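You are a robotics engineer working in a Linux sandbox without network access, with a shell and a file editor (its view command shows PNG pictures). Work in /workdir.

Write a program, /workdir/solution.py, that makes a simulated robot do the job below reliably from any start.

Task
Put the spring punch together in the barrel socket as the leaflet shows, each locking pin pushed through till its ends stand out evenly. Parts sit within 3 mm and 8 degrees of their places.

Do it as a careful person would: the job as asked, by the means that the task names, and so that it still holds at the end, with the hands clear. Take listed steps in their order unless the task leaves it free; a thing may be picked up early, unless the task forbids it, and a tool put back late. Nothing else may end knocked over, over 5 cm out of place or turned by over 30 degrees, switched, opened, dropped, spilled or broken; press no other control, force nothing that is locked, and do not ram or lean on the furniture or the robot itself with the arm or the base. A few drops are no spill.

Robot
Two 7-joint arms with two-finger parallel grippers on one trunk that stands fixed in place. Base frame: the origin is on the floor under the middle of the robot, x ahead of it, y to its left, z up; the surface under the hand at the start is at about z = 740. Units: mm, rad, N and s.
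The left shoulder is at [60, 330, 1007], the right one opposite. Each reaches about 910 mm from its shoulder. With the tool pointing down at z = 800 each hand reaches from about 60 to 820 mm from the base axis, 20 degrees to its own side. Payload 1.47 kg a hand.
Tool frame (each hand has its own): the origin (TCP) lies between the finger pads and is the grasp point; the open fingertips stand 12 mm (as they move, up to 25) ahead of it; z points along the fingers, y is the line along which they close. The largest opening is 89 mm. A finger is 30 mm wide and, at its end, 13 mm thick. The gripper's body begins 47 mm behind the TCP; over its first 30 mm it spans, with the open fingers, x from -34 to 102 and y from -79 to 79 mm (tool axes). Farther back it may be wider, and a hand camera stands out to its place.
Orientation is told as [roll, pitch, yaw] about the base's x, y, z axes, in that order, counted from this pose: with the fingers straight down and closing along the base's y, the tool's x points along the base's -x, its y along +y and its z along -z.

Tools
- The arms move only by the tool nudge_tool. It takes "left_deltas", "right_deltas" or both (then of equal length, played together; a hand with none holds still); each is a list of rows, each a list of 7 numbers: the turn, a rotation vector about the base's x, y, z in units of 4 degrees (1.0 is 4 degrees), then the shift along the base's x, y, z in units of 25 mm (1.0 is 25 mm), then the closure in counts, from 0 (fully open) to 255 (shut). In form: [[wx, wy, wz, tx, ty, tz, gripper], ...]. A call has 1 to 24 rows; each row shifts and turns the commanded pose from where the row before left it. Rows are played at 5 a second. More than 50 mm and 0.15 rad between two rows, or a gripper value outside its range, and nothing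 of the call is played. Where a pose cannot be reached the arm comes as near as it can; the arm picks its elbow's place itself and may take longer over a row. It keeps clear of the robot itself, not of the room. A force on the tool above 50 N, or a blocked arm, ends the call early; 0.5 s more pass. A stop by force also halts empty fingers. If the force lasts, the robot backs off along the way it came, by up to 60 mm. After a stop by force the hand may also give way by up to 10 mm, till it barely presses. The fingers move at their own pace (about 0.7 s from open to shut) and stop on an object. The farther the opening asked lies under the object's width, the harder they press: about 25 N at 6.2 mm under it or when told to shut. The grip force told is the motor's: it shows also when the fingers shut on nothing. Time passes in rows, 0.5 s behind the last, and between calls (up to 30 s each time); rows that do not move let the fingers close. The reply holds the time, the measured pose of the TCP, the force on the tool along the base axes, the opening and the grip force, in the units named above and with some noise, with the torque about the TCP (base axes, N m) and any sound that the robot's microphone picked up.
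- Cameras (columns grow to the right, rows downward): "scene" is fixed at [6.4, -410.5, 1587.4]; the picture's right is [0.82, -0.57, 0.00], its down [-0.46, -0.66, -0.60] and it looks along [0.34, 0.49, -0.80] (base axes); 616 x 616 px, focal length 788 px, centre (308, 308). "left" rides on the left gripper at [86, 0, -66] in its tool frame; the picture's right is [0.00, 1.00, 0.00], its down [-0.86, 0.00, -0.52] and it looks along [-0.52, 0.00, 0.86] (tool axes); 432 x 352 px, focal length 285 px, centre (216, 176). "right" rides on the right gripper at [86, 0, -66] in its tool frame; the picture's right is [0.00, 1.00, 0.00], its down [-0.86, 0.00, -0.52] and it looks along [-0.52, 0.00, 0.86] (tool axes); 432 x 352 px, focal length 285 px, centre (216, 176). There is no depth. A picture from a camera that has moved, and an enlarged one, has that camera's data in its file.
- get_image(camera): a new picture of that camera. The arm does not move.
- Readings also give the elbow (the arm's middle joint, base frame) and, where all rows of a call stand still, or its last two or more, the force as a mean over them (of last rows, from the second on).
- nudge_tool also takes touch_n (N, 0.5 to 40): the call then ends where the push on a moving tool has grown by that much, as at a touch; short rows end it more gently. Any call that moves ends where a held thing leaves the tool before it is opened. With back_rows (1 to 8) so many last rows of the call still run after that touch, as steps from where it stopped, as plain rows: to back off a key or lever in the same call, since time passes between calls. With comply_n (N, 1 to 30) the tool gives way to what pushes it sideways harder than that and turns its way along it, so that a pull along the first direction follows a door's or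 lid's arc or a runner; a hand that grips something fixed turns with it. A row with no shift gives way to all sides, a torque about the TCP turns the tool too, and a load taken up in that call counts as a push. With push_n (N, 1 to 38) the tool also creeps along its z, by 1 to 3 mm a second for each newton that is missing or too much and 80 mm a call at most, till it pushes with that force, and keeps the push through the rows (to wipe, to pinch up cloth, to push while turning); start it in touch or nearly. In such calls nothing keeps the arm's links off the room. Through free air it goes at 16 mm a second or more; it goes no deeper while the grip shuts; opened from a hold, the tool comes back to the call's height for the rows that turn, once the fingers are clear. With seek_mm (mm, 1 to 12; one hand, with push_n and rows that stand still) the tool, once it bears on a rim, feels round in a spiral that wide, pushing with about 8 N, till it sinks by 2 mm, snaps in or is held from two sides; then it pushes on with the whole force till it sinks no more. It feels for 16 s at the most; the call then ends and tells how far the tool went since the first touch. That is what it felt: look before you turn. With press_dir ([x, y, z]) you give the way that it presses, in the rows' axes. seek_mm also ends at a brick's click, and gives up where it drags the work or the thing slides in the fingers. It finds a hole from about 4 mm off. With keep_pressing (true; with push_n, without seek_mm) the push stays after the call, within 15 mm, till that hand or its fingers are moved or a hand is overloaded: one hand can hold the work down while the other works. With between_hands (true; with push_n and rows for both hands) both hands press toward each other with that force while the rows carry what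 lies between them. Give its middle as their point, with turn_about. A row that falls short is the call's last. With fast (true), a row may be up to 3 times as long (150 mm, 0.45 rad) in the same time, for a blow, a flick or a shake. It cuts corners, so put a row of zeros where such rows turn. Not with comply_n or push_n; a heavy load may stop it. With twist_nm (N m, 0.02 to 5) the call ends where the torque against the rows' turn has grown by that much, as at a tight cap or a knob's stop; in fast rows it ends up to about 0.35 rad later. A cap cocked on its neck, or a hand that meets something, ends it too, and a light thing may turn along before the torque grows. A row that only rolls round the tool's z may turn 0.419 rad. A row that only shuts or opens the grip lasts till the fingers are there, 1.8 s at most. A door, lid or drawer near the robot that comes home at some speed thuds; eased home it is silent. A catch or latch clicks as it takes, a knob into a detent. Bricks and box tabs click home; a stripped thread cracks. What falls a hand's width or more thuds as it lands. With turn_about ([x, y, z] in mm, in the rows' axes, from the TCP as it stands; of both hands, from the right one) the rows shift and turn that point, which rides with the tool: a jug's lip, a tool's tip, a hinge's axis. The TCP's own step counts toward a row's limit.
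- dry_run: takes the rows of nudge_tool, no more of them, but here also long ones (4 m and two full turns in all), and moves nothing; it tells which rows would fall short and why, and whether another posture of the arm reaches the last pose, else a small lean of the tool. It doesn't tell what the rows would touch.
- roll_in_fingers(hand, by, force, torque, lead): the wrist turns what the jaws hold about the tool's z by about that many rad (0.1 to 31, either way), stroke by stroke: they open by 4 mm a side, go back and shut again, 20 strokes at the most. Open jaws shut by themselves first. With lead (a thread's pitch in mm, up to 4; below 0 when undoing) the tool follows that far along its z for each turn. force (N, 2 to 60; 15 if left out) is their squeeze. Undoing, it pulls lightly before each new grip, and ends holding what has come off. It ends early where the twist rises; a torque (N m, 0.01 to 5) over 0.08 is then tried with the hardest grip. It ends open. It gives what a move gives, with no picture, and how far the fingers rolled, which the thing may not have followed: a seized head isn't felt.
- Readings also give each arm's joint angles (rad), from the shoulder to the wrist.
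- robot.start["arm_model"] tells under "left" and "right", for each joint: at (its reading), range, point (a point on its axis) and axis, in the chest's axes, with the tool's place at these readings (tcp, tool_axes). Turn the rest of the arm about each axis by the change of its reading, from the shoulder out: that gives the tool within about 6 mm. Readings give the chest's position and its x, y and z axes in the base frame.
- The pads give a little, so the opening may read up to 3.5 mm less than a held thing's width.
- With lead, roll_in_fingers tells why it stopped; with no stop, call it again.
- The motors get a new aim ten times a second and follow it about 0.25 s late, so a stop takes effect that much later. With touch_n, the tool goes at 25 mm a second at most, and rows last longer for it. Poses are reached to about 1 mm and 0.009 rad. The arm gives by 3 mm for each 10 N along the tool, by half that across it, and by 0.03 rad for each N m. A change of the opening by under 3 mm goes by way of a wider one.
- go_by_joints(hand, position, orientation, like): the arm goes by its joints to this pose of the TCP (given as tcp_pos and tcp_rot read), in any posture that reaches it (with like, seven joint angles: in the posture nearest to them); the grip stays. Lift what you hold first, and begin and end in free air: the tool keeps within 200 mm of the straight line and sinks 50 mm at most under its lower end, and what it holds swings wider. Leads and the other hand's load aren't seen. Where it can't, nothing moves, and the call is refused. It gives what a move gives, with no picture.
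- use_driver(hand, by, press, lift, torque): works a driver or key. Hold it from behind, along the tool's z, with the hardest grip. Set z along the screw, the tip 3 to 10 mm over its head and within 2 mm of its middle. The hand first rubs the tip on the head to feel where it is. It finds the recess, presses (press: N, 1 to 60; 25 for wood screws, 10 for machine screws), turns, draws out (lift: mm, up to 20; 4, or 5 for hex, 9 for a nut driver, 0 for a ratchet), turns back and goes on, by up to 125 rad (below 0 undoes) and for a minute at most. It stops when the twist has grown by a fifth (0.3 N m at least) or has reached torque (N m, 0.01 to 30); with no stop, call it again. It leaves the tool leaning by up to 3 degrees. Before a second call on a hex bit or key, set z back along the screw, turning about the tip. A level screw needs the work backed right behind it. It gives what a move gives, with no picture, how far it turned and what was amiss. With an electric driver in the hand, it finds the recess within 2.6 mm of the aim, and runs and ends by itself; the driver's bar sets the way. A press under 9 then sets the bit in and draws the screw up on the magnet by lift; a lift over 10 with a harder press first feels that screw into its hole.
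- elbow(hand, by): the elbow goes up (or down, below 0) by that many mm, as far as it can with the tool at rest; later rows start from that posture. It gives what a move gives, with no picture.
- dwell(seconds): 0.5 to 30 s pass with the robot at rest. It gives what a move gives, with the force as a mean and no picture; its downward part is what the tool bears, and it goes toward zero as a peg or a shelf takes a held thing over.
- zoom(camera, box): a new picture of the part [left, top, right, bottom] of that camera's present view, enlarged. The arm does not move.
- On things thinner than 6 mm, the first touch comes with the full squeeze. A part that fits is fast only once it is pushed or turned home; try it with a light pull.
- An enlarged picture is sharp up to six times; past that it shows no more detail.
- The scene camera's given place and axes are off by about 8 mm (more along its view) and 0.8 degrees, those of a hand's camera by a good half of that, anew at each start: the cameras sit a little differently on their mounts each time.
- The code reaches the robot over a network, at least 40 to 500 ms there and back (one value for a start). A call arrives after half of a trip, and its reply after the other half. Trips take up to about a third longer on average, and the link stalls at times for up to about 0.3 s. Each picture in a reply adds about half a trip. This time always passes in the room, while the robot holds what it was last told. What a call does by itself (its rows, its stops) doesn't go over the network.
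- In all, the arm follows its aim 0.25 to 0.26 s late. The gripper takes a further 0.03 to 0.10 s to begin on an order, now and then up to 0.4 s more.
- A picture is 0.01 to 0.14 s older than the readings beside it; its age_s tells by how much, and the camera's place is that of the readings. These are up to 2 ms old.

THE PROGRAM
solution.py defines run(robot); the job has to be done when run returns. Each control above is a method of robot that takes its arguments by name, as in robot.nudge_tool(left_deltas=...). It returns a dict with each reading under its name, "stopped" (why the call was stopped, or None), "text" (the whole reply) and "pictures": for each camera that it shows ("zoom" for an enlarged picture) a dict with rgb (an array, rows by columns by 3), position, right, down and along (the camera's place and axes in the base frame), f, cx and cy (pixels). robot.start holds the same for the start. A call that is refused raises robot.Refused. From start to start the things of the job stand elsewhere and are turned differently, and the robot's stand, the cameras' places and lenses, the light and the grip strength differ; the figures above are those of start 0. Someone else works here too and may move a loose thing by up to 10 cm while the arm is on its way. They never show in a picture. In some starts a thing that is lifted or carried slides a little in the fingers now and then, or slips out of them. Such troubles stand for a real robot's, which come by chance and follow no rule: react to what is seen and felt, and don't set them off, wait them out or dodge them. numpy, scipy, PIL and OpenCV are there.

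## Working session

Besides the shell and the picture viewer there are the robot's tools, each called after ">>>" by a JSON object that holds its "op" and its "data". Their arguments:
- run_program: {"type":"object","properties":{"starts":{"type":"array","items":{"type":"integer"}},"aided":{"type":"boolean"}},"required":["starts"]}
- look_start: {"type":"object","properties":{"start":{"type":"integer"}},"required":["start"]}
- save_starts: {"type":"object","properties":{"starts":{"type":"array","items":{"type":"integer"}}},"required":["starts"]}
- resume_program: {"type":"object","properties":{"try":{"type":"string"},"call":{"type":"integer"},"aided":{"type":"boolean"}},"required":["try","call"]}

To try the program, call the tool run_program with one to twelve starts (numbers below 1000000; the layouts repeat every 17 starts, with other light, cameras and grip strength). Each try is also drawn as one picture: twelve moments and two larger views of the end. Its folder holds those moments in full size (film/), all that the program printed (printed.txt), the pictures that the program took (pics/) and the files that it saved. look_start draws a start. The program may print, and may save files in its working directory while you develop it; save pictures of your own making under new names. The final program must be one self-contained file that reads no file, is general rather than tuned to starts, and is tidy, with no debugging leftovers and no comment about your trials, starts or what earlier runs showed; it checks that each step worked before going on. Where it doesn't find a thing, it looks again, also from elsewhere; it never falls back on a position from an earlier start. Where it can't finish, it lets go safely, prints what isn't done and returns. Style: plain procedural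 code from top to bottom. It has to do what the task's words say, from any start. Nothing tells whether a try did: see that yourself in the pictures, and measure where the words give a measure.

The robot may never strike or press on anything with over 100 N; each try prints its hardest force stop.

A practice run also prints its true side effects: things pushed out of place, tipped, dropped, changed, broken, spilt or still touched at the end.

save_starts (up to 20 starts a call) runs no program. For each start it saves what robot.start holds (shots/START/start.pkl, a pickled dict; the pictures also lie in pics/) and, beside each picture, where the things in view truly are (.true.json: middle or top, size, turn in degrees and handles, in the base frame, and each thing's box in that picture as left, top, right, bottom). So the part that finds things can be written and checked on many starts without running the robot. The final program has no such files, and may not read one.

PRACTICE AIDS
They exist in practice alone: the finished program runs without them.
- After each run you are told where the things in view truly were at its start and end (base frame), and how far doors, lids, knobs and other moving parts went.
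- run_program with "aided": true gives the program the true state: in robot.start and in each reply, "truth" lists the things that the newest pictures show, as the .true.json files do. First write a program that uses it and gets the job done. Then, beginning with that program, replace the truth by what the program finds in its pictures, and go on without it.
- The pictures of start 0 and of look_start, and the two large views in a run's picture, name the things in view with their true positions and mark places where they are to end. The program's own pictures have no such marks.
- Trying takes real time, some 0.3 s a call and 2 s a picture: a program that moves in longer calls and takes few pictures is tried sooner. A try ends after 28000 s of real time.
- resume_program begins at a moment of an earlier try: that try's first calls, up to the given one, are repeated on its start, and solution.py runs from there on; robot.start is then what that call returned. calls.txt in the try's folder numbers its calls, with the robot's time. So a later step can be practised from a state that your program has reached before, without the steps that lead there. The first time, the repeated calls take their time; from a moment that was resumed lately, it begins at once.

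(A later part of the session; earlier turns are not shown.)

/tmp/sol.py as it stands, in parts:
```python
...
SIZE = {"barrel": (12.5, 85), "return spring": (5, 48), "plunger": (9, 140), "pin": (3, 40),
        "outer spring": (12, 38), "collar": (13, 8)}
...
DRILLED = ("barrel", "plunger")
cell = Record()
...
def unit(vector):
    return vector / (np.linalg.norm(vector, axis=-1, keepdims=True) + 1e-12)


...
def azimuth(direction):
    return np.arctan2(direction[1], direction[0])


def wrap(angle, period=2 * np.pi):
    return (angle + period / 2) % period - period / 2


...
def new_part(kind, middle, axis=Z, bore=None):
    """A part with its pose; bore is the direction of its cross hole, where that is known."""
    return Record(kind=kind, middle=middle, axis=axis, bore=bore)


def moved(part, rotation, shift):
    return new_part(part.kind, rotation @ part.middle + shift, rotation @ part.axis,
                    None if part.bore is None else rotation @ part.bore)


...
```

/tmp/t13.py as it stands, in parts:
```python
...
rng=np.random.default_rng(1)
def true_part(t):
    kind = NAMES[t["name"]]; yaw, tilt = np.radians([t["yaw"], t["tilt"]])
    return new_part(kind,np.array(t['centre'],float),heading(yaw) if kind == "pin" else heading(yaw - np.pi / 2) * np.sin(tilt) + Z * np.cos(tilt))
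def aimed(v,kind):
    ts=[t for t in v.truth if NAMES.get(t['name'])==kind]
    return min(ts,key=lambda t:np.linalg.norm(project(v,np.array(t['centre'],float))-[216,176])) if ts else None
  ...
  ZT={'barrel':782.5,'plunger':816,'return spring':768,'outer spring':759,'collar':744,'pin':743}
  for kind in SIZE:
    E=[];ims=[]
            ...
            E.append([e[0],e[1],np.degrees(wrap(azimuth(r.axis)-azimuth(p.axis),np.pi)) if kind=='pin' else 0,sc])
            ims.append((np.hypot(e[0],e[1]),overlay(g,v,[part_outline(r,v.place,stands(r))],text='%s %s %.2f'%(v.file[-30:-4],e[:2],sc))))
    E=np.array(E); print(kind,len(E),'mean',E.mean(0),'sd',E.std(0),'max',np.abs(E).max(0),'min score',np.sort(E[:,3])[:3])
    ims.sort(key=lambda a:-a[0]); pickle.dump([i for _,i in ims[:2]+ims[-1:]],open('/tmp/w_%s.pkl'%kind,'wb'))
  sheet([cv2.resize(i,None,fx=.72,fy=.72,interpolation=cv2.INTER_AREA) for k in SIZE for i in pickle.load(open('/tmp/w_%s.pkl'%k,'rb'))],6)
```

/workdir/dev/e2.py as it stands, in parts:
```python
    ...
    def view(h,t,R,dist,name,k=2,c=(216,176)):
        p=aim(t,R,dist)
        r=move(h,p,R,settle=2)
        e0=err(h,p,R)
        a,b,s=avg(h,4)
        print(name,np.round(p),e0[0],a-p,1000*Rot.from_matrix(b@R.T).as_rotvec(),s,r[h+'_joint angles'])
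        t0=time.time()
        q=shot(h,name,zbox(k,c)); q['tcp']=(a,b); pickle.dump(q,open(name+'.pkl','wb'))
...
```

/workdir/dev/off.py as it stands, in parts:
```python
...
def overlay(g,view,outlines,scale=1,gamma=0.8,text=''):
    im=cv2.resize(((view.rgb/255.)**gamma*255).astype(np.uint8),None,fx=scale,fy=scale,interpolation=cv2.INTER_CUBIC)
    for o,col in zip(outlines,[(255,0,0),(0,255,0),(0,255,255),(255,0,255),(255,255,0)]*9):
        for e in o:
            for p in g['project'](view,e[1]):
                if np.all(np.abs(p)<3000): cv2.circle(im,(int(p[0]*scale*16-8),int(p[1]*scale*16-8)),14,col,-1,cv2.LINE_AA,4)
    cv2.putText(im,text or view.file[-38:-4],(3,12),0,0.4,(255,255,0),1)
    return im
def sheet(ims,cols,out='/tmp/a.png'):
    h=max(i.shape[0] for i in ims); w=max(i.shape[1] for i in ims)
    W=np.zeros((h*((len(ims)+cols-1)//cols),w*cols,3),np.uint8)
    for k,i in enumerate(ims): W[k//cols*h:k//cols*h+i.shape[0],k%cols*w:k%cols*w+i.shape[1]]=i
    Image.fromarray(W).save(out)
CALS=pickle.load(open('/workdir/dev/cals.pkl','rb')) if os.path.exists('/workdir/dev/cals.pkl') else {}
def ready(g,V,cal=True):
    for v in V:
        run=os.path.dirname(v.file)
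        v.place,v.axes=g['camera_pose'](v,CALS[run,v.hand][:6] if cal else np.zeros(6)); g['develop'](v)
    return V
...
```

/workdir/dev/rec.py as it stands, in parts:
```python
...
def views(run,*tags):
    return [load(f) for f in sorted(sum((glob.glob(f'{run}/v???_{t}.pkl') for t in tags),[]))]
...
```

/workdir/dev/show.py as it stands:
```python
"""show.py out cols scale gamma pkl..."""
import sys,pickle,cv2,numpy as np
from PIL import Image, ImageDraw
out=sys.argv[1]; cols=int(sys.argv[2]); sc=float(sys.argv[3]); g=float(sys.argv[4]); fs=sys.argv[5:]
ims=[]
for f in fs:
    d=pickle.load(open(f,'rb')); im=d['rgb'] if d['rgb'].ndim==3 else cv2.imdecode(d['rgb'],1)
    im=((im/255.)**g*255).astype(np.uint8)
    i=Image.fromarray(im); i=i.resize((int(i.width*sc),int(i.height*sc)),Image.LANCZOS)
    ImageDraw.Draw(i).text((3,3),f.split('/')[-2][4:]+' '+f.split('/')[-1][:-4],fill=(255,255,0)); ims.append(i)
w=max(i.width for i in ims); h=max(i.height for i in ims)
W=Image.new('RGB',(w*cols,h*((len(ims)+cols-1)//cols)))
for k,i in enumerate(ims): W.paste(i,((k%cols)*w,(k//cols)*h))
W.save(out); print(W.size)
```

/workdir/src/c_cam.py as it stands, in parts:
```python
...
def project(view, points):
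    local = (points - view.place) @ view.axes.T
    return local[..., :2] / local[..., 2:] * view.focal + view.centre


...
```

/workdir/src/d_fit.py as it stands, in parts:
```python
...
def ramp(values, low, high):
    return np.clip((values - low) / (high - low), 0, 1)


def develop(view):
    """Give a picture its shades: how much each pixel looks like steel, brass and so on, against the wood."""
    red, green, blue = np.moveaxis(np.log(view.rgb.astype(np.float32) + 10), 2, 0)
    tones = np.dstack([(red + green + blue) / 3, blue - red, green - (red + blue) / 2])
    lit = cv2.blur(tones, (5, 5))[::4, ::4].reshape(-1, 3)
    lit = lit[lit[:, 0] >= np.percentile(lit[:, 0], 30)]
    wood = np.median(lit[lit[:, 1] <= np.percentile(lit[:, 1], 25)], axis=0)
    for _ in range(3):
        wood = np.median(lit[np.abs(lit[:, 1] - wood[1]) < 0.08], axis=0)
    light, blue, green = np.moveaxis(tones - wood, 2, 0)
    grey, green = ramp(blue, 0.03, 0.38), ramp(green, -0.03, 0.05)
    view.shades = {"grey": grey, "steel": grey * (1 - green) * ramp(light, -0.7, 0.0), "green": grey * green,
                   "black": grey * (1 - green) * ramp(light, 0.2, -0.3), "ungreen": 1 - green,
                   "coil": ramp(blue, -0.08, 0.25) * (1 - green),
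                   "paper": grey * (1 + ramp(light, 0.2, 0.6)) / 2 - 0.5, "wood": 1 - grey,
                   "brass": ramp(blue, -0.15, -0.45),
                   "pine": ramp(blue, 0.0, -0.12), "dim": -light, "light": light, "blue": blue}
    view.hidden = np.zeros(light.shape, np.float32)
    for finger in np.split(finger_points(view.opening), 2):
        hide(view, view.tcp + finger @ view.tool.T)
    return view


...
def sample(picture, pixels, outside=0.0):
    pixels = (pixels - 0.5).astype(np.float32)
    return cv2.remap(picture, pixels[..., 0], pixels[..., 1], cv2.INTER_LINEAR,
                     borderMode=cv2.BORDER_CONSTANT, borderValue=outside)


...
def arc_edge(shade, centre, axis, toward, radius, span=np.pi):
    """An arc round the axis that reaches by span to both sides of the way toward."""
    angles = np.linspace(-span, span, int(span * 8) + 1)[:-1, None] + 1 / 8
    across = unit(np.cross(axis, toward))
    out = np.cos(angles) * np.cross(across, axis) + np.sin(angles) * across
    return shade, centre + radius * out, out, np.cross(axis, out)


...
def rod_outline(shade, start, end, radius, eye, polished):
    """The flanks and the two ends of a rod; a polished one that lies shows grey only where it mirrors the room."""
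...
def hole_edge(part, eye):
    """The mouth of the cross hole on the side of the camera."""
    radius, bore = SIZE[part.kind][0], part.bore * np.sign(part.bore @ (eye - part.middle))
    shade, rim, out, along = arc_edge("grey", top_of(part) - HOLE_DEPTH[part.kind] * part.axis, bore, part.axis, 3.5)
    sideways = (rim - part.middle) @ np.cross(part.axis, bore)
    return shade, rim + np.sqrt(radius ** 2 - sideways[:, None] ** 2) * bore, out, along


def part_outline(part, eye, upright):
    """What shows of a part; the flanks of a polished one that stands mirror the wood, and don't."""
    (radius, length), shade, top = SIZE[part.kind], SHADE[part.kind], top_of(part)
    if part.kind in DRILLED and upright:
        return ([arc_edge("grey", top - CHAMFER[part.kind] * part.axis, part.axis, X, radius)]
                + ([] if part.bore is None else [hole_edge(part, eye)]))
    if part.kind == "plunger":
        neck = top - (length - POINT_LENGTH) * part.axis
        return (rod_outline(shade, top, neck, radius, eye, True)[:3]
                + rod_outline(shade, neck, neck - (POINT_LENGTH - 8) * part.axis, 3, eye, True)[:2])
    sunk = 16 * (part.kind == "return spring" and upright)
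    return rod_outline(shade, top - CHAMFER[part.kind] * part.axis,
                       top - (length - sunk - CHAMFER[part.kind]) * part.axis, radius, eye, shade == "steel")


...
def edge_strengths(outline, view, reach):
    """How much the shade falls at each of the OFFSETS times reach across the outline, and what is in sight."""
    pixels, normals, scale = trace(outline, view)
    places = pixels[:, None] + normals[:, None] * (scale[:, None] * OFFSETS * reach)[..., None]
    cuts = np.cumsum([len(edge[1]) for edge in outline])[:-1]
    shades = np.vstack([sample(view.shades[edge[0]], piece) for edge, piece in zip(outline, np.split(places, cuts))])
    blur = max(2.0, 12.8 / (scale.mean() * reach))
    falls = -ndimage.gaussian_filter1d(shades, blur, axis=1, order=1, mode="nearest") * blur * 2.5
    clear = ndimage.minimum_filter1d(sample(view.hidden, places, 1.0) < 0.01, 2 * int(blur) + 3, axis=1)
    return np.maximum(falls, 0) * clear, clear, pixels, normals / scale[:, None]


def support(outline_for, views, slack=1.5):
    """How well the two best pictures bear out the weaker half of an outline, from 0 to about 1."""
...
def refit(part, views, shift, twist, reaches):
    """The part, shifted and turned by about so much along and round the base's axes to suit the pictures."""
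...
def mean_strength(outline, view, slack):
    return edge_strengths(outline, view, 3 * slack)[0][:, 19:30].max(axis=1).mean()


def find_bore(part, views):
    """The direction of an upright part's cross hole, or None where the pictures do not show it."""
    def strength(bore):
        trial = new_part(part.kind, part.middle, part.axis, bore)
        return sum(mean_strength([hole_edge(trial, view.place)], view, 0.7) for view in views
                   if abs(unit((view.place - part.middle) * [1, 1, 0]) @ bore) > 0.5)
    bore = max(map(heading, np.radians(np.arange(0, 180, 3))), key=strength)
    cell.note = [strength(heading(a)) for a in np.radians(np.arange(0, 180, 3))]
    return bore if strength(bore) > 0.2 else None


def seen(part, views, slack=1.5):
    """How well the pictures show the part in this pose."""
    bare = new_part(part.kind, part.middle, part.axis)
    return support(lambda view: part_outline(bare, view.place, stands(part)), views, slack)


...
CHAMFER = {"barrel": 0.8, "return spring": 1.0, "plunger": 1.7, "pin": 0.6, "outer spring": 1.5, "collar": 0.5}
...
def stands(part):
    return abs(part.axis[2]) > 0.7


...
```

View /tmp/a.png

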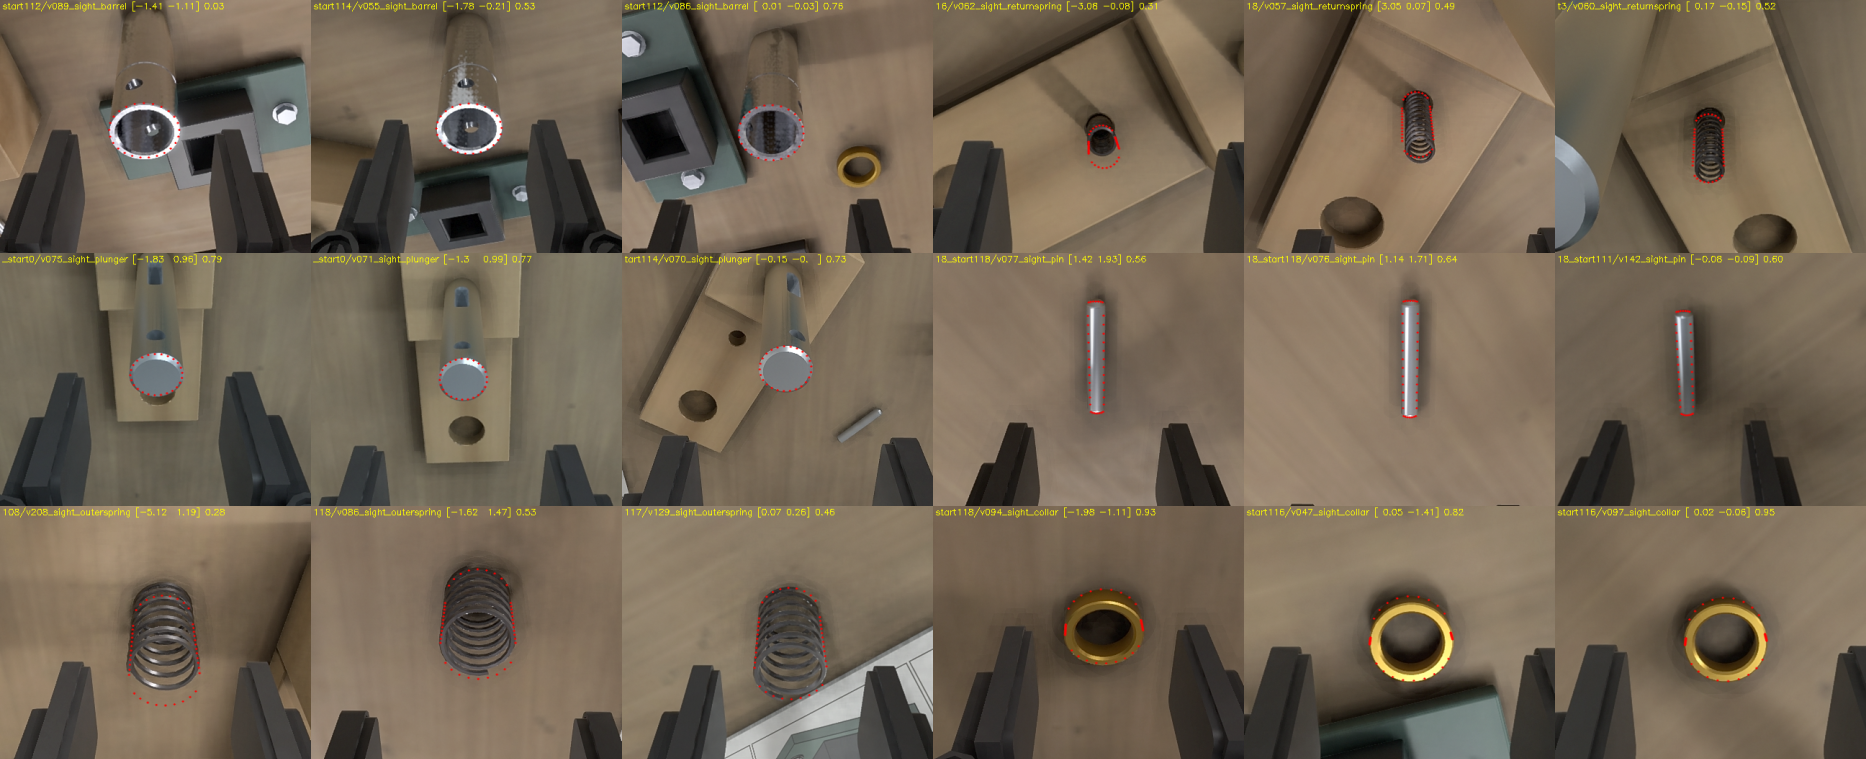

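```bash
cd /workdir; python3 - <<'EOF'
s=open('src/d_fit.py').read()
s=s.replace('''    blur = max(2.0, 12.8 / (scale.mean() * reach))
''','''    if outline[0][0] == "coil":
        shades = ndimage.grey_closing(shades, (1, 2 * int(40 / reach) + 1), mode="nearest")
    blur = max(2.0, 12.8 / (scale.mean() * reach))
''')
s=s.replace('''[arc_edge("grey", top - CHAMFER''','''[arc_edge("rim", top - CHAMFER''')
s=s.replace('''"ungreen": 1 - green,''','''"ungreen": 1 - green,
                   "rim": grey * (1 - green) * ramp(light, -1.2, 0.3),''')
open('src/d_fit.py','w').write(s)
EOF
./py /tmp/t13.py; sed -i 's/ramp(light, -1.2, 0.3),/ramp(light, -0.7, 0.1),/' src/d_fit.py; ./py /tmp/t13.py | grep -e barrel -e plunger
```

```text
barrel 39 mean [-0.18  0.08  0.    0.67] sd [0.69 0.53 0.   0.15] max [1.81 1.29 0.   0.86] min score [0.22 0.41 0.41]
return spring 32 mean [-0.57 -0.01  0.    0.44] sd [1.74 0.83 0.   0.11] max [4.03 1.77 0.   0.6 ] min score [0.12 0.19 0.23]
plunger 32 mean [-0.04  0.23  0.    0.69] sd [0.7  0.57 0.   0.06] max [1.42 1.27 0.   0.77] min score [0.47 0.6  0.63]
pin 82 mean [ 0.25  0.37 -0.17  0.6 ] sd [0.71 0.7  0.72 0.07] max [1.94 1.93 1.69 0.75] min score [0.37 0.42 0.43]
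outer spring 33 mean [-0.56  0.17  0.    0.45] sd [1.45 1.06 0.   0.09] max [5.3  2.2  0.   0.57] min score [0.18 0.26 0.29]
collar 33 mean [-0.09 -0.04  0.    0.92] sd [0.51 0.64 0.   0.03] max [1.98 1.41 0.   0.95] min score [0.82 0.83 0.88]
barrel 39 mean [-0.19  0.09  0.    0.73] sd [0.69 0.53 0.   0.17] max [1.84 1.29 0.   0.9 ] min score [0.24 0.42 0.42]
plunger 32 mean [-0.03  0.23  0.    0.76] sd [0.7  0.57 0.   0.05] max [1.43 1.26 0.   0.83] min score [0.53 0.68 0.69]
```

```bash
cd /workdir; python3 - <<'EOF'
s=open('src/d_fit.py').read()
s=s.replace('''[arc_edge("rim", top - CHAMFER''','''[arc_edge("steel", top - CHAMFER''')
s=s.replace('''
                   "rim": grey * (1 - green) * ramp(light, -0.7, 0.1),''','').replace("ramp(light, -0.7, 0.0)","ramp(light, -0.7, 0.05)")
open('src/d_fit.py','w').write(s)
s=open('/tmp/t13.py').read()
s=s.replace("for kind in SIZE:","KS=[k for k in SIZE if not sys.argv[1:] or sys.argv[1] in k]\n  for kind in KS:").replace("ims[:2]+ims[-1:]","ims[:18//len(KS)]").replace("for k in SIZE for i","for k in KS for i")
open('/tmp/t13.py','w').write(s)
EOF
./py /tmp/t13.py spring
```

```text
return spring 32 mean [-0.7  -0.09  0.    0.41] sd [1.68 0.89 0.   0.1 ] max [4.68 1.71 0.   0.57] min score [0.08 0.23 0.28]
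outer spring 33 mean [-0.23  0.16  0.    0.45] sd [1.28 0.94 0.   0.09] max [2.78 1.86 0.   0.57] min score [0.14 0.28 0.3 ]
```

View /tmp/a.png

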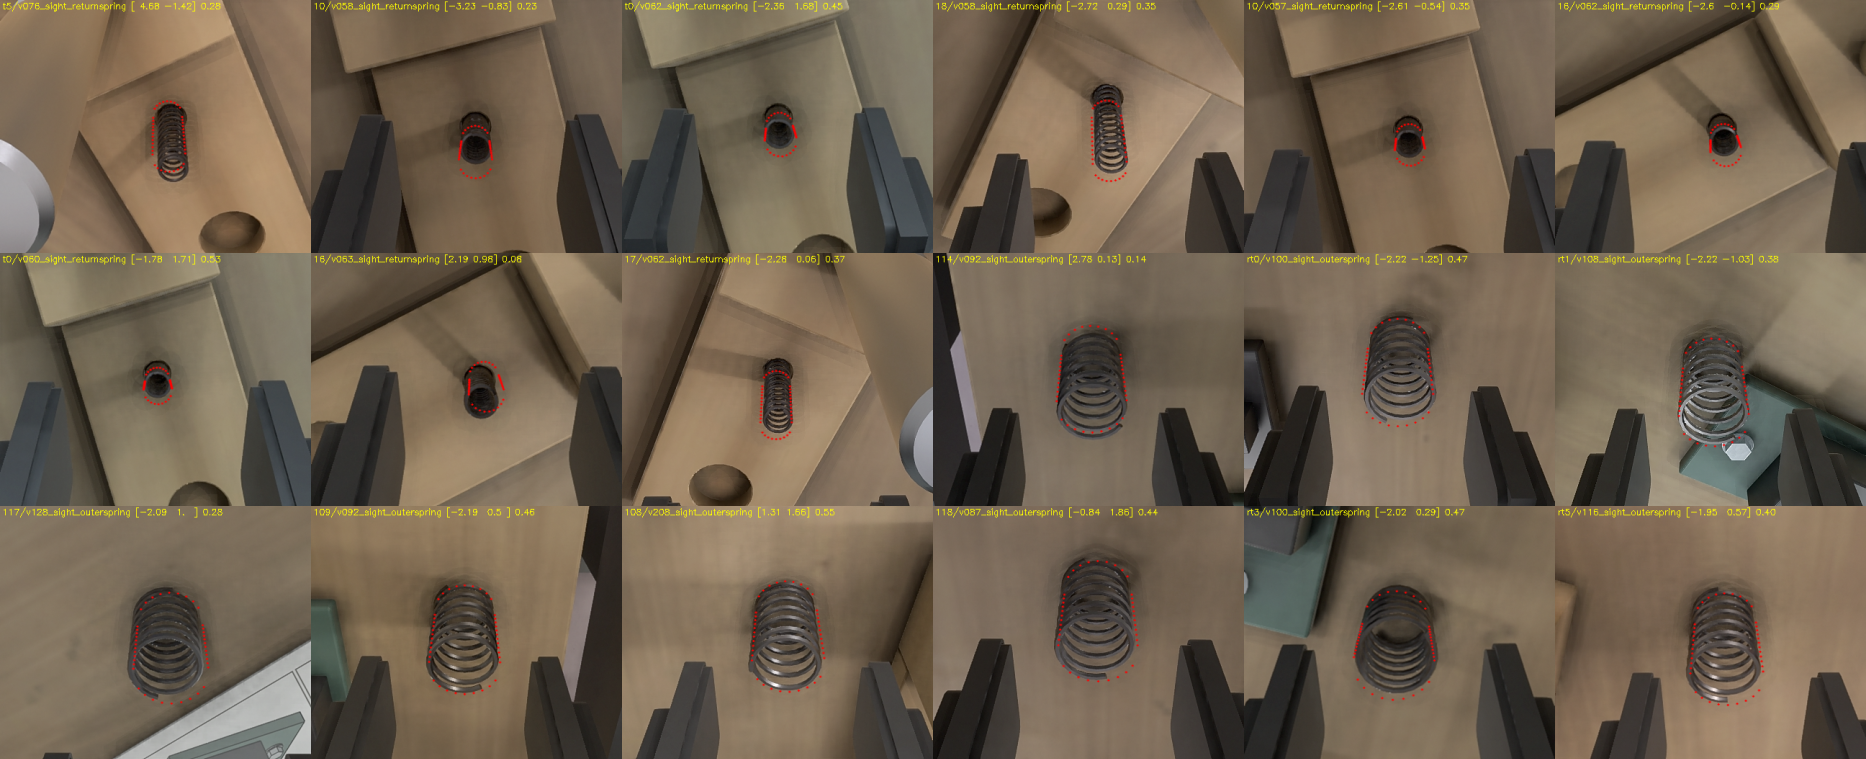

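```bash
cd /workdir; python3 - <<'EOF'
s=open('src/d_fit.py').read()
s=s.replace('''        shades = ndimage.grey_closing(shades, (1, 2 * int(40 / reach) + 1), mode="nearest")
''','''        shades = np.minimum(np.maximum.accumulate(shades, 1), np.maximum.accumulate(shades[:, ::-1], 1)[:, ::-1])
''')
open('src/d_fit.py','w').write(s)
EOF
./py /tmp/t13.py spring; sed -i 's/"coil": ramp(blue, -0.08, 0.25) \* (1 - green),/"coil": np.maximum(ramp(blue, -0.08, 0.25), ramp(light, -0.5, -1.1)) * (1 - green),/' src/d_fit.py;  ./py /tmp/t13.py spring
```

```text
return spring 32 mean [0.32 0.11 0.   0.45] sd [0.64 0.69 0.   0.07] max [2.89 1.53 0.   0.56] min score [0.27 0.34 0.37]
outer spring 33 mean [-0.55  0.11  0.    0.47] sd [0.91 0.64 0.   0.06] max [2.27 1.47 0.   0.58] min score [0.3  0.36 0.37]
return spring 32 mean [0.38 0.08 0.   0.53] sd [0.73 0.7  0.   0.05] max [3.56 1.54 0.   0.6 ] min score [0.45 0.47 0.47]
outer spring 33 mean [-0.16  0.06  0.    0.49] sd [0.81 0.66 0.   0.06] max [1.79 1.33 0.   0.57] min score [0.36 0.36 0.37]
```

View /tmp/a.png

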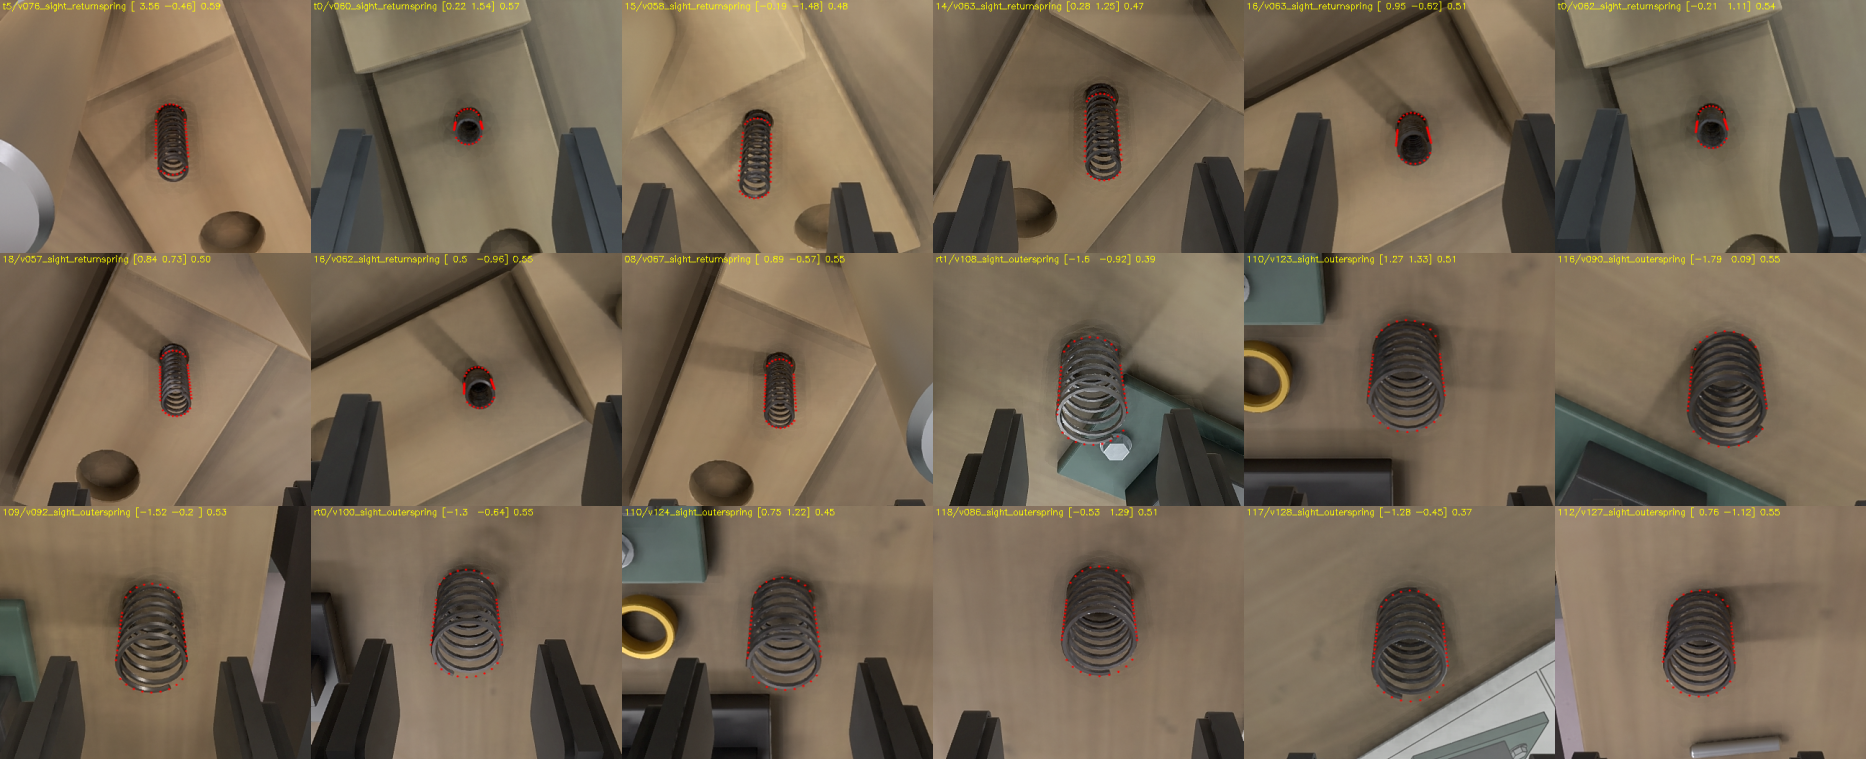

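```bash
cd /workdir; sed -i 's/sunk = 16 \*/sunk = 14.5 */' src/d_fit.py; cat > /tmp/t14.py <<'EOF'
import sys; sys.path.insert(0,'/tmp')
from t13 import *
ims=[]
for kind in DRILLED:
  E=[]
  for run in RUNS:
    A=ready(g,views(run,'azimuth_'+kind)); groups=[]
    for v in A:
        if groups and v.call-groups[-1][-1].call<9 and len(groups[-1])<2: groups[-1].append(v)
        else: groups.append([v])
    for V in groups:
        t=aimed(V[0],kind); p=true_part(t)
        q=moved(p,np.eye(3),rng.normal(size=3)*2)
        r=refit(q,V,(3,3,3),(0,0,0),(8,4,2,1.2))
        b=find_bore(r,V); prof=np.array(cell.note); k=prof.argmax(); second=np.roll(prof,-k)[8:-7].max()
        if b is None: print('none',V[0].file,prof.max()); continue
        e0=np.degrees(wrap(azimuth(b)-np.radians(t['yaw']),np.pi)); r.bore=b
        v=max(V,key=lambda v:abs(unit((v.place-r.middle)*[1,1,0])@b))
        r2=refit(r,[v],(1,1,0),(0,0,.1),(2,1.2))
        e1=np.degrees(wrap(azimuth(r2.bore)-np.radians(t['yaw']),np.pi))
        E.append([*(r.middle-p.middle),seen(r,V),e0,e1,prof.max(),second/prof.max(),len(V)])
        ims.append((abs(e1),overlay(g,v,[part_outline(r2,v.place,True)],text='%s %.1f %.1f'%(v.file[-30:-4],e0,e1))))
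  E=np.array(E); print(kind,len(E),'\n mean',E.mean(0),'\n sd',E.std(0),'\n max',E.max(0),'\n min',E.min(0))
ims.sort(key=lambda a:-a[0]); sheet([cv2.resize(i,None,fx=.72,fy=.72,interpolation=cv2.INTER_AREA) for _,i in ims[:6]],6)
EOF
./py /tmp/t14.py
```

```text
none /workdir/runs/018_start113/v048_azimuth_barrel.pkl 0.0
barrel 18 
 mean [ 0.03 -0.05  0.96  0.62  1.72  1.16  0.81  0.37  2.  ] 
 sd [0.34 0.36 0.53 0.12 4.01 2.34 0.2  0.2  0.  ] 
 max [ 0.7   0.37  1.73  0.83 11.    9.2   1.21  0.78  2.  ] 
 min [-0.67 -0.77 -0.13  0.37 -6.   -1.55  0.34  0.03  2.  ]
plunger 32 
 mean [-0.16 -0.18  0.35  0.58  1.69  1.81  0.59  0.42  1.97] 
 sd [0.51 0.59 0.76 0.14 6.29 5.96 0.15 0.16 0.17] 
 max [ 1.04  1.17  2.65  0.79 30.   31.15  0.92  0.9   2.  ] 
 min [-1.19 -1.54 -0.82  0.26 -6.   -3.61  0.34  0.19  1.  ]
```

View /tmp/a.png

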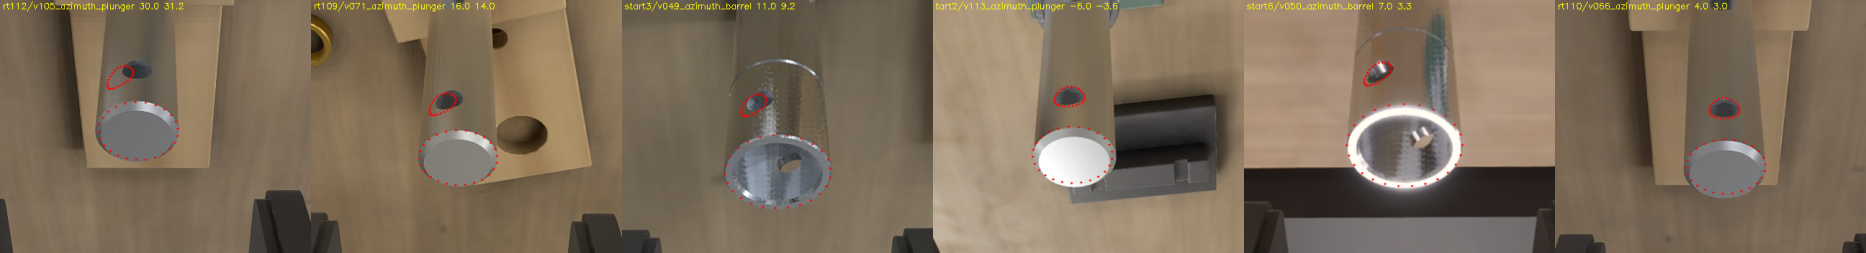

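```bash
cd /workdir; python3 - <<'EOF'
s=open('src/d_fit.py').read()
s=s.replace('''        return sum(mean_strength([hole_edge(trial, view.place)], view, 0.7) for view in views
                   if abs(unit((view.place - part.middle) * [1, 1, 0]) @ bore) > 0.5)''','''        view = max(views, key=lambda view: abs(unit((view.place - part.middle) * [1, 1, 0]) @ bore))
        return support(lambda view: [hole_edge(trial, view.place)], [view], 0.8)''').replace("> 0.2 else None","> 0.12 else None")
open('src/d_fit.py','w').write(s)
EOF
./py /tmp/t14.py; cp /tmp/a.png /tmp/b.png; sed -i 's/arc_edge("grey", top_of(part)/arc_edge("blue", top_of(part)/; s/"blue": blue}/"blue": 2 * blue}/' src/d_fit.py;  ./py /tmp/t14.py;  ./py dev/show.py /tmp/c.png 4 .7 .8 runs/018_start113/v04[789]*.pkl runs/018_start113/v050*.pkl
```

```text
none /workdir/runs/018_start113/v048_azimuth_barrel.pkl 0.0
barrel 18 
 mean [ 0.03 -0.05  0.96  0.62  0.56  0.3   0.65  0.09  2.  ] 
 sd [0.34 0.36 0.53 0.12 2.81 0.88 0.24 0.09 0.  ] 
 max [0.7  0.37 1.73 0.83 8.   1.54 0.86 0.26 2.  ] 
 min [-0.67 -0.77 -0.13  0.37 -6.   -2.65  0.13  0.    2.  ]
plunger 32 
 mean [-0.16 -0.18  0.35  0.58  0.75  0.57  0.51  0.08  1.97] 
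 sd [0.51 0.59 0.76 0.14 2.52 1.36 0.19 0.07 0.17] 
 max [1.04 1.17 2.65 0.79 6.   2.19 0.85 0.3  2.  ] 
 min [-1.19 -1.54 -0.82  0.26 -5.   -2.63  0.16  0.01  1.  ]
none /workdir/runs/018_start113/v048_azimuth_barrel.pkl 0.0
barrel 18 
 mean [ 0.03 -0.05  0.96  0.62  0.22  0.16  0.56  0.15  2.  ] 
 sd [0.34 0.36 0.53 0.12 2.86 0.98 0.17 0.09 0.  ] 
 max [0.7  0.37 1.73 0.83 8.   1.5  0.74 0.37 2.  ] 
 min [-0.67 -0.77 -0.13  0.37 -6.   -3.24  0.21  0.04  2.  ]
plunger 32 
 mean [-0.16 -0.18  0.35  0.58  0.28  0.44  0.55  0.06  1.97] 
 sd [0.51 0.59 0.76 0.14 2.08 1.52 0.12 0.03 0.17] 
 max [1.04 1.17 2.65 0.79 3.   2.72 0.73 0.19 2.  ] 
 min [-1.19 -1.54 -0.82  0.26 -6.   -4.19  0.24  0.03  1.  ]Traceback (most recent call last):
  File "/workdir/dev/show.py", line 7, in <module>
    d=pickle.load(open(f,'rb')); im=d['rgb'] if d['rgb'].ndim==3 else cv2.imdecode(d['rgb'],1)
                  ~~~~^^^^^^^^
FileNotFoundError: [Errno 2] No such file or directory: 'runs/018_start113/v050*.pkl'
```

View /tmp/a.png

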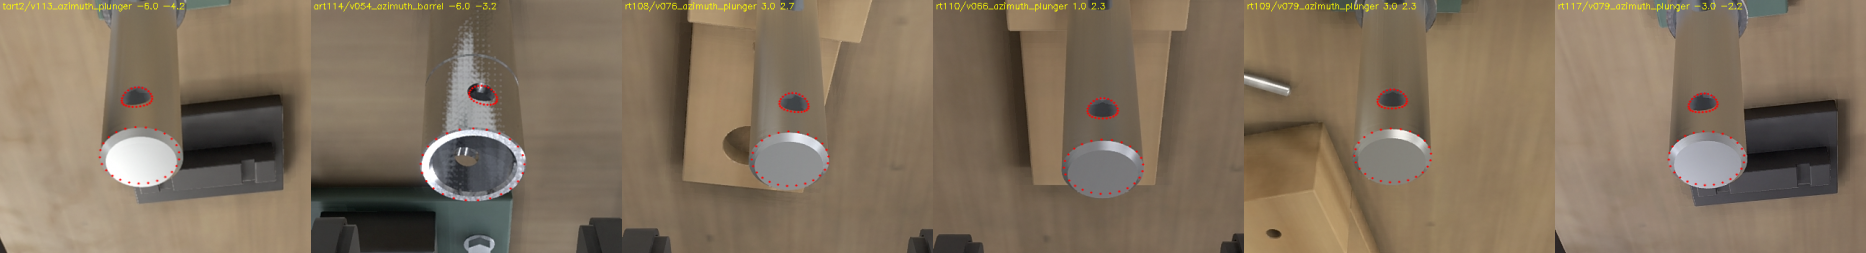

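View /tmp/c.png

```text
The path /tmp/c.png does not exist. Please provide a valid path.
```

```bash
cd /workdir; cat > /tmp/t15.py <<'EOF'
import sys; sys.path.insert(0,'/tmp')
from t13 import *
KS=[k for k in SIZE if not sys.argv[2:] or sys.argv[2] in k]; out=[]
for kind in KS:
  E=[];ims=[]
  for run in RUNS[6:]:
    for v in ready(g,views(run,sys.argv[1]+'_'+kind.replace(' ',''))):
        t=aimed(v,kind)
        if t is None or v.held is None: continue
        p=moved(Record(**v.held),v.tool,v.tcp); tm=np.array(t['centre'],float)
        if np.linalg.norm(tm-p.middle)>30 or (kind!='pin' and not stands(p)): continue
        p.bore=None
        if sys.argv[1]=='hold':
            drops=np.arange(-4,30,1.5)
            sc=[mean_strength(part_outline(moved(p,np.eye(3),-d*Z),v.place,stands(p)),v,1) for d in drops]
            q=moved(p,np.eye(3),-drops[np.argmax(sc)]*Z)
            r=refit(q,[v],(.3,.3,2),(0,0,0),(2,1.2))
        else:
            r=refit(p,[v],(2,2,0),(0,0,0.03),(4,2,1.2))
        e=(r.middle-tm)@v.tool; ms=mean_strength(part_outline(r,v.place,stands(r)),v,1)
        E.append([*e,seen(r,[v]),ms,*((p.middle-tm)@v.tool)])
        ims.append((np.linalg.norm(e),overlay(g,v,[part_outline(r,v.place,stands(r))],text='%s %s %.2f'%(v.file[-28:-4],e.round(1),ms))))
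  E=np.array(E); print(kind,len(E),'\n mean',E.mean(0),'\n sd',E.std(0),'\n max',E.max(0),'\n min',E.min(0))
  ims.sort(key=lambda a:-a[0]); out+=[i for _,i in ims[:18//len(KS)]]
sheet([cv2.resize(i,None,fx=.72,fy=.72,interpolation=cv2.INTER_AREA) for i in out],6)
EOF
./py /tmp/t15.py gripped | grep -v -e max -e min; ./py /tmp/t15.py hold
```

```text
barrel 13 
 mean [-2.3  -0.12  0.84  0.14  0.46  0.04 -0.18  0.85] 
 sd [0.75 0.24 0.36 0.05 0.08 0.22 0.31 0.36] 
return spring 11 
 mean [ 0.01 -0.04 -0.03  0.06  0.16  0.02 -0.07 -0.02] 
 sd [0.52 0.59 0.26 0.01 0.03 0.23 0.48 0.05] 
plunger 11 
 mean [-2.34 -0.    0.    0.16  0.49 -0.06 -0.15 -0.  ] 
 sd [0.71 1.3  0.01 0.07 0.1  0.27 0.52 0.  ] 
pin 26 
 mean [-0.67  0.29  0.02  0.24  0.42 -0.04  0.05  0.05] 
 sd [0.77 0.82 0.22 0.09 0.08 0.38 0.57 0.2 ] 
outer spring 11 
 mean [-0.69  0.31 -0.    0.06  0.2   0.04  0.13 -0.  ] 
 sd [1.19 0.92 0.01 0.01 0.04 0.42 0.57 0.  ] 
collar 11 
 mean [-0.22 -0.   -0.01  0.08  0.37  0.14  0.04 -0.  ] 
 sd [0.62 0.48 0.13 0.   0.03 0.31 0.48 0.  ] 
barrel 25 
 mean [ 0.21 -0.24 -2.52  0.12  0.45  0.2  -0.25 -0.57] 
 sd [0.96 1.32 4.92 0.04 0.11 0.96 1.32 4.5 ] 
 max [3.12 1.18 0.12 0.18 0.55 3.08 1.15 1.6 ] 
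 min [ -1.47  -6.42 -26.44   0.     0.    -1.48  -6.43 -22.44]
return spring 22 
 mean [-0.45  0.23 10.39  0.04  0.22  0.27  0.15  0.05] 
 sd [3.24 0.43 8.89 0.03 0.12 0.64 0.46 0.64] 
 max [ 2.73  1.01 24.76  0.13  0.42  1.62  0.98  1.08] 
 min [-14.37  -0.83  -2.71   0.     0.06  -0.7   -1.12  -1.75]
plunger 22 
 mean [ 0.9  -0.23 -0.65  0.11  0.44  0.03 -0.22 -0.75] 
 sd [4.48 0.56 4.91 0.04 0.12 0.72 0.58 4.5 ] 
 max [21.29  0.68 21.65  0.18  0.64  2.23  0.68  1.81] 
 min [ -1.29  -1.4   -2.84   0.     0.01  -1.3   -1.47 -21.21]
pin 51 
 mean [ 0.02  0.05 -0.54  0.2   0.41  0.   -0.11  0.17] 
 sd [0.82 1.04 2.12 0.09 0.08 0.73 0.61 0.48] 
 max [2.51 6.3  5.29 0.5  0.62 1.41 1.09 1.29] 
 min [-1.62 -1.56 -5.56  0.06  0.21 -1.62 -2.4  -0.88]
outer spring 21 
 mean [-0.07 -0.13  4.16  0.05  0.21 -0.06 -0.15  0.1 ] 
 sd [0.65 0.68 5.89 0.02 0.04 0.65 0.68 0.62] 
 max [ 2.    1.01 13.6   0.08  0.26  2.    1.    0.94] 
 min [-0.81 -1.57 -2.13  0.01  0.14 -0.86 -1.65 -1.35]
collar 22 
 mean [-1.65 -0.04  5.95  0.07  0.43  0.27 -0.02 -0.05] 
 sd [3.5  0.6  7.6  0.04 0.06 0.57 0.58 0.55] 
 max [ 1.13  1.56 20.28  0.14  0.55  1.13  1.51  1.19] 
 min [-11.12  -1.19  -1.67   0.01   0.35  -0.96  -1.23  -1.12]
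```

View /tmp/a.png

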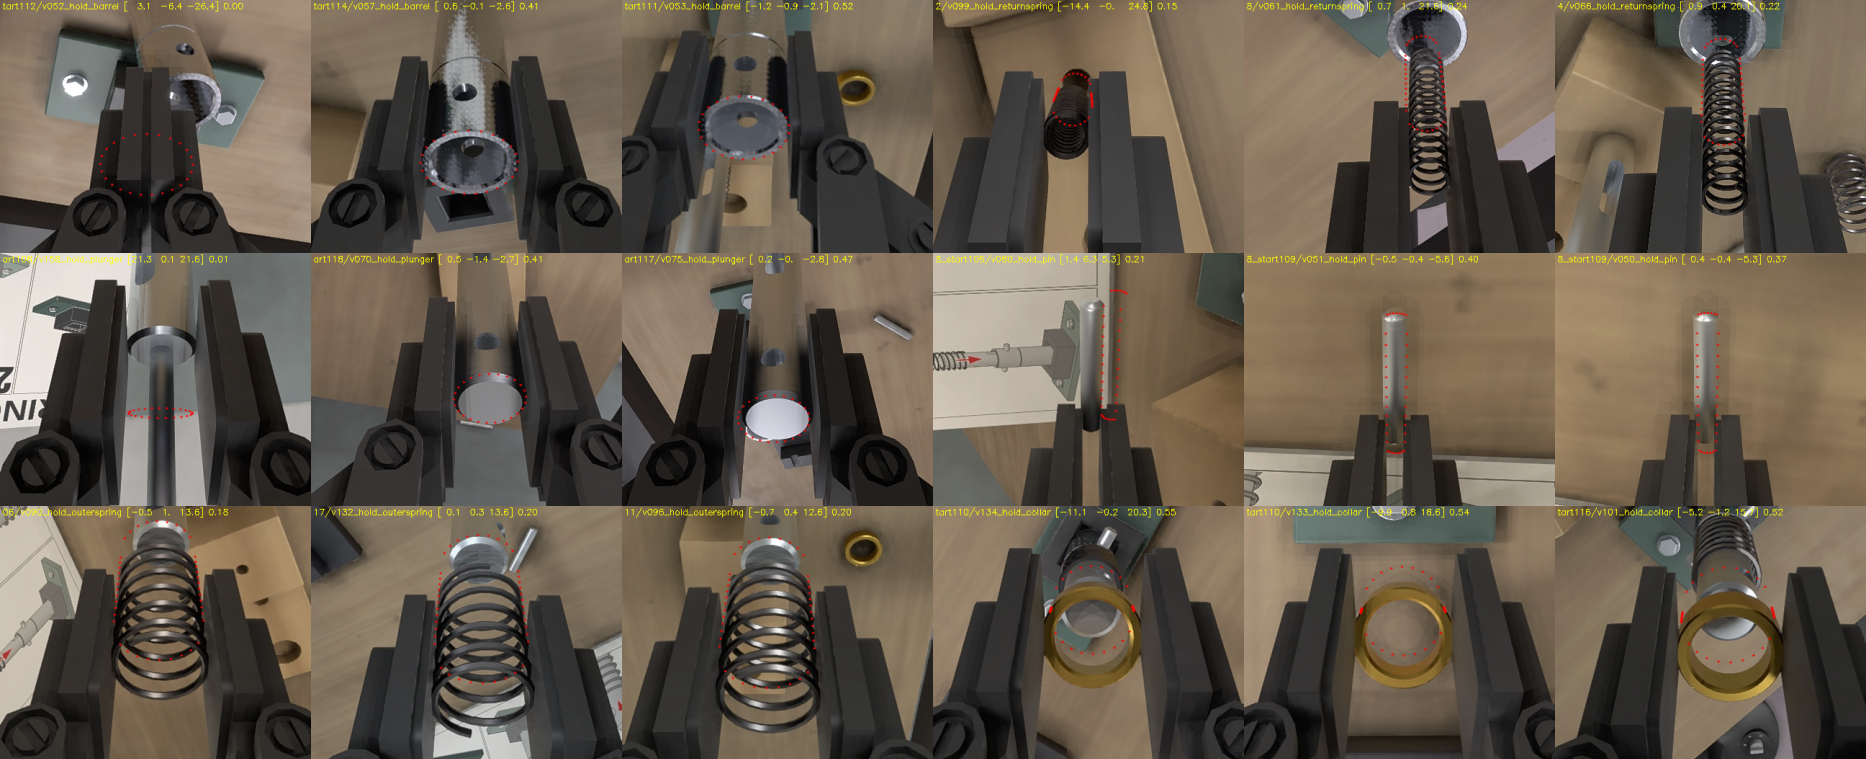

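```bash
cd /workdir
cat > /tmp/t16.py <<'EOF'
import sys; sys.path.insert(0,'/tmp')
from t13 import *
def stubs(centre,line,radius,excess,eye):
    edges=[]
    for side in (1,-1):
        out=side*line; reach=20+side*excess
        if reach>radius+2: edges+=rod_outline('steel',centre+(reach-.6)*out,centre+(radius+1)*out,3,eye,True)[:3]
    return edges
ims=[]
for number in (0,1):
  E=[]
  for run in RUNS:
    for v in ready(g,views(run,'even%d'%number)):
        c=np.array([*CALS[run,v.hand][6:8],740+(82,146)[number]]); radius=(12.5,9)[number]
        ts=[t for t in v.truth if t['name']=='locking pin' and np.linalg.norm(t['centre']-c)<20]
        if not ts: continue
        true=ts[0]['centre'][1]-c[1]
        ex=np.arange(-16,16,.25)
        sc=np.array([sum(mean_strength([e],v,.5) for e in stubs(c,Y,radius,x,v.place)[2::3]) for x in ex])
        k=sc.argmax(); second=sc[np.abs(ex-ex[k])>2].max()
        top=ex[sc>.95*sc[k]].mean()
        E.append([top-true,sc[k],second,true,support(lambda w:stubs(c,Y,radius,top,w.place),[v])])
        ims.append((abs(top-true)+second/sc[k],overlay(g,v,[stubs(c,Y,radius,top,v.place)],text='%s %s'%(v.file[-22:-4],np.array(E[-1])))))
  E=np.array(E); print(number,len(E),'\n mean',E.mean(0),'\n sd',E.std(0),'\n max',E.max(0),'\n min',E.min(0))
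ims.sort(key=lambda a:-a[0]); sheet([cv2.resize(i,None,fx=.72,fy=.72,interpolation=cv2.INTER_AREA) for _,i in ims[:12]],6)
for run in RUNS[6:]:
    o=run[-8:]
    for tag in ('bore_barrel','bore_returnspring'):
        for v in ready(g,views(run,tag))[-1:]:
            c=np.array([*CALS[run,v.hand][6:8],740+62.])
            o+=' '+str(np.array([sample(v.shades['light'],project(v,arc_edge('',c,Z,X,r)[1])[None]).mean() for r in (2,3,4,5,6,7,8,9)]))
    for tag,kind,z in (('fitted_outerspring','outer spring',854),('fitted_collar','collar',877),('fitted_barrel','barrel',792.5),('fitted_plunger','plunger',828)):
        for v in ready(g,views(run,tag))[-1:]:
            p=refit(new_part(kind,np.array([*CALS[run,v.hand][6:8],z])),[v],(1,1,0),(0,0,0),(3,1.5))
            o+=' %s %.2f/%.2f'%(kind[:3],seen(p,[v]),mean_strength(part_outline(p,v.place,True),v,1))
    print(o)
EOF
./py /tmp/t16.py
```

```text
0 56 
 mean [-0.15  0.83  0.08  1.96  0.57] 
 sd [0.48 0.18 0.05 3.32 0.13] 
 max [1.1  1.04 0.25 9.91 0.76] 
 min [-1.4   0.38  0.02 -3.12  0.32]
1 58 
 mean [-0.07  0.87  0.11  1.21  0.6 ] 
 sd [0.53 0.14 0.07 2.78 0.15] 
 max [ 1.36  1.16  0.29 13.91  0.8 ] 
 min [-1.79  0.37  0.02 -1.19  0.2 ]
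start106 [-1.89 -1.21 -0.61 -0.5  -0.37 -0.53 -0.45 -0.36] [-2.13 -1.6  -0.69 -1.15 -1.31 -1.44 -1.41 -1.19] out 0.16/0.43 col 0.53/0.63 bar 0.81/0.82 plu 0.72/0.77
start108 [-2.08 -1.22 -0.65 -0.38 -0.43 -0.48 -0.45 -0.4 ] [-2.25 -1.44 -1.08 -1.13 -1.22 -1.27 -1.36 -1.17] out 0.43/0.63 col 0.90/0.88 bar 0.84/0.83 plu 0.00/0.02
start109 [-1.57 -1.18 -0.57 -0.49 -0.3  -0.36 -0.37 -0.23] [-2.08 -1.35 -1.2  -1.09 -1.29 -1.35 -1.31 -1.09] out 0.22/0.54 col 0.59/0.74 bar 0.90/0.84 plu 0.80/0.80
start110 [-1.46 -1.16 -0.9  -0.65 -0.55 -0.47 -0.43 -0.36] [-1.94 -1.61 -0.84 -1.11 -1.27 -1.41 -1.5  -1.25] out 0.19/0.48 col 0.60/0.74 bar 0.86/0.83 plu 0.81/0.80
start111 [-1.87 -1.29 -0.66 -0.48 -0.6  -0.58 -0.61 -0.52] [-1.82 -1.45 -1.44 -1.28 -1.36 -1.52 -1.46 -1.34] out 0.18/0.54 col 0.61/0.74 bar 0.80/0.78 plu 0.76/0.74
start112 [-1.99 -1.3  -0.71 -0.16 -0.16 -0.19 -0.21 -0.21] [-1.79 -1.48 -0.99 -0.88 -0.94 -0.93 -0.96 -0.61] bar 0.83/0.79 plu 0.77/0.77
start113
start114 [-1.65 -1.28 -0.59 -0.53 -0.4  -0.39 -0.37 -0.28] [-1.94 -1.2  -0.99 -0.93 -1.2  -1.21 -1.19 -0.9 ] out 0.20/0.50 col 0.61/0.74 bar 0.90/0.84 plu 0.78/0.80
start115 [-1.77 -1.35 -0.77 -0.87 -0.72 -0.72 -0.65 -0.67] [-2.4  -1.85 -0.78 -1.35 -1.43 -1.48 -1.62 -1.43] out 0.25/0.41 col 0.61/0.75 bar 0.69/0.71 plu 0.82/0.81
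start116 [-1.55 -1.18 -0.91 -0.66 -0.52 -0.53 -0.55 -0.53] [-2.   -1.47 -1.2  -1.12 -1.43 -1.5  -1.54 -1.26] out 0.07/0.19 col 0.56/0.73 bar 0.83/0.82 plu 0.66/0.69
start117 [-2.29 -1.23 -0.82 -0.5  -0.51 -0.54 -0.55 -0.48] [-1.99 -1.43 -1.31 -1.33 -1.45 -1.47 -1.52 -1.43] out 0.20/0.36 col 0.62/0.76 bar 0.87/0.84 plu 0.78/0.78
start118 [-1.41 -1.15 -1.13 -0.9  -0.64 -0.67 -0.62 -0.5 ] [-1.9  -1.48 -0.9  -1.08 -1.38 -1.44 -1.52 -1.24] out 0.18/0.54 col 0.58/0.71 bar 0.74/0.77 plu 0.77/0.77
```

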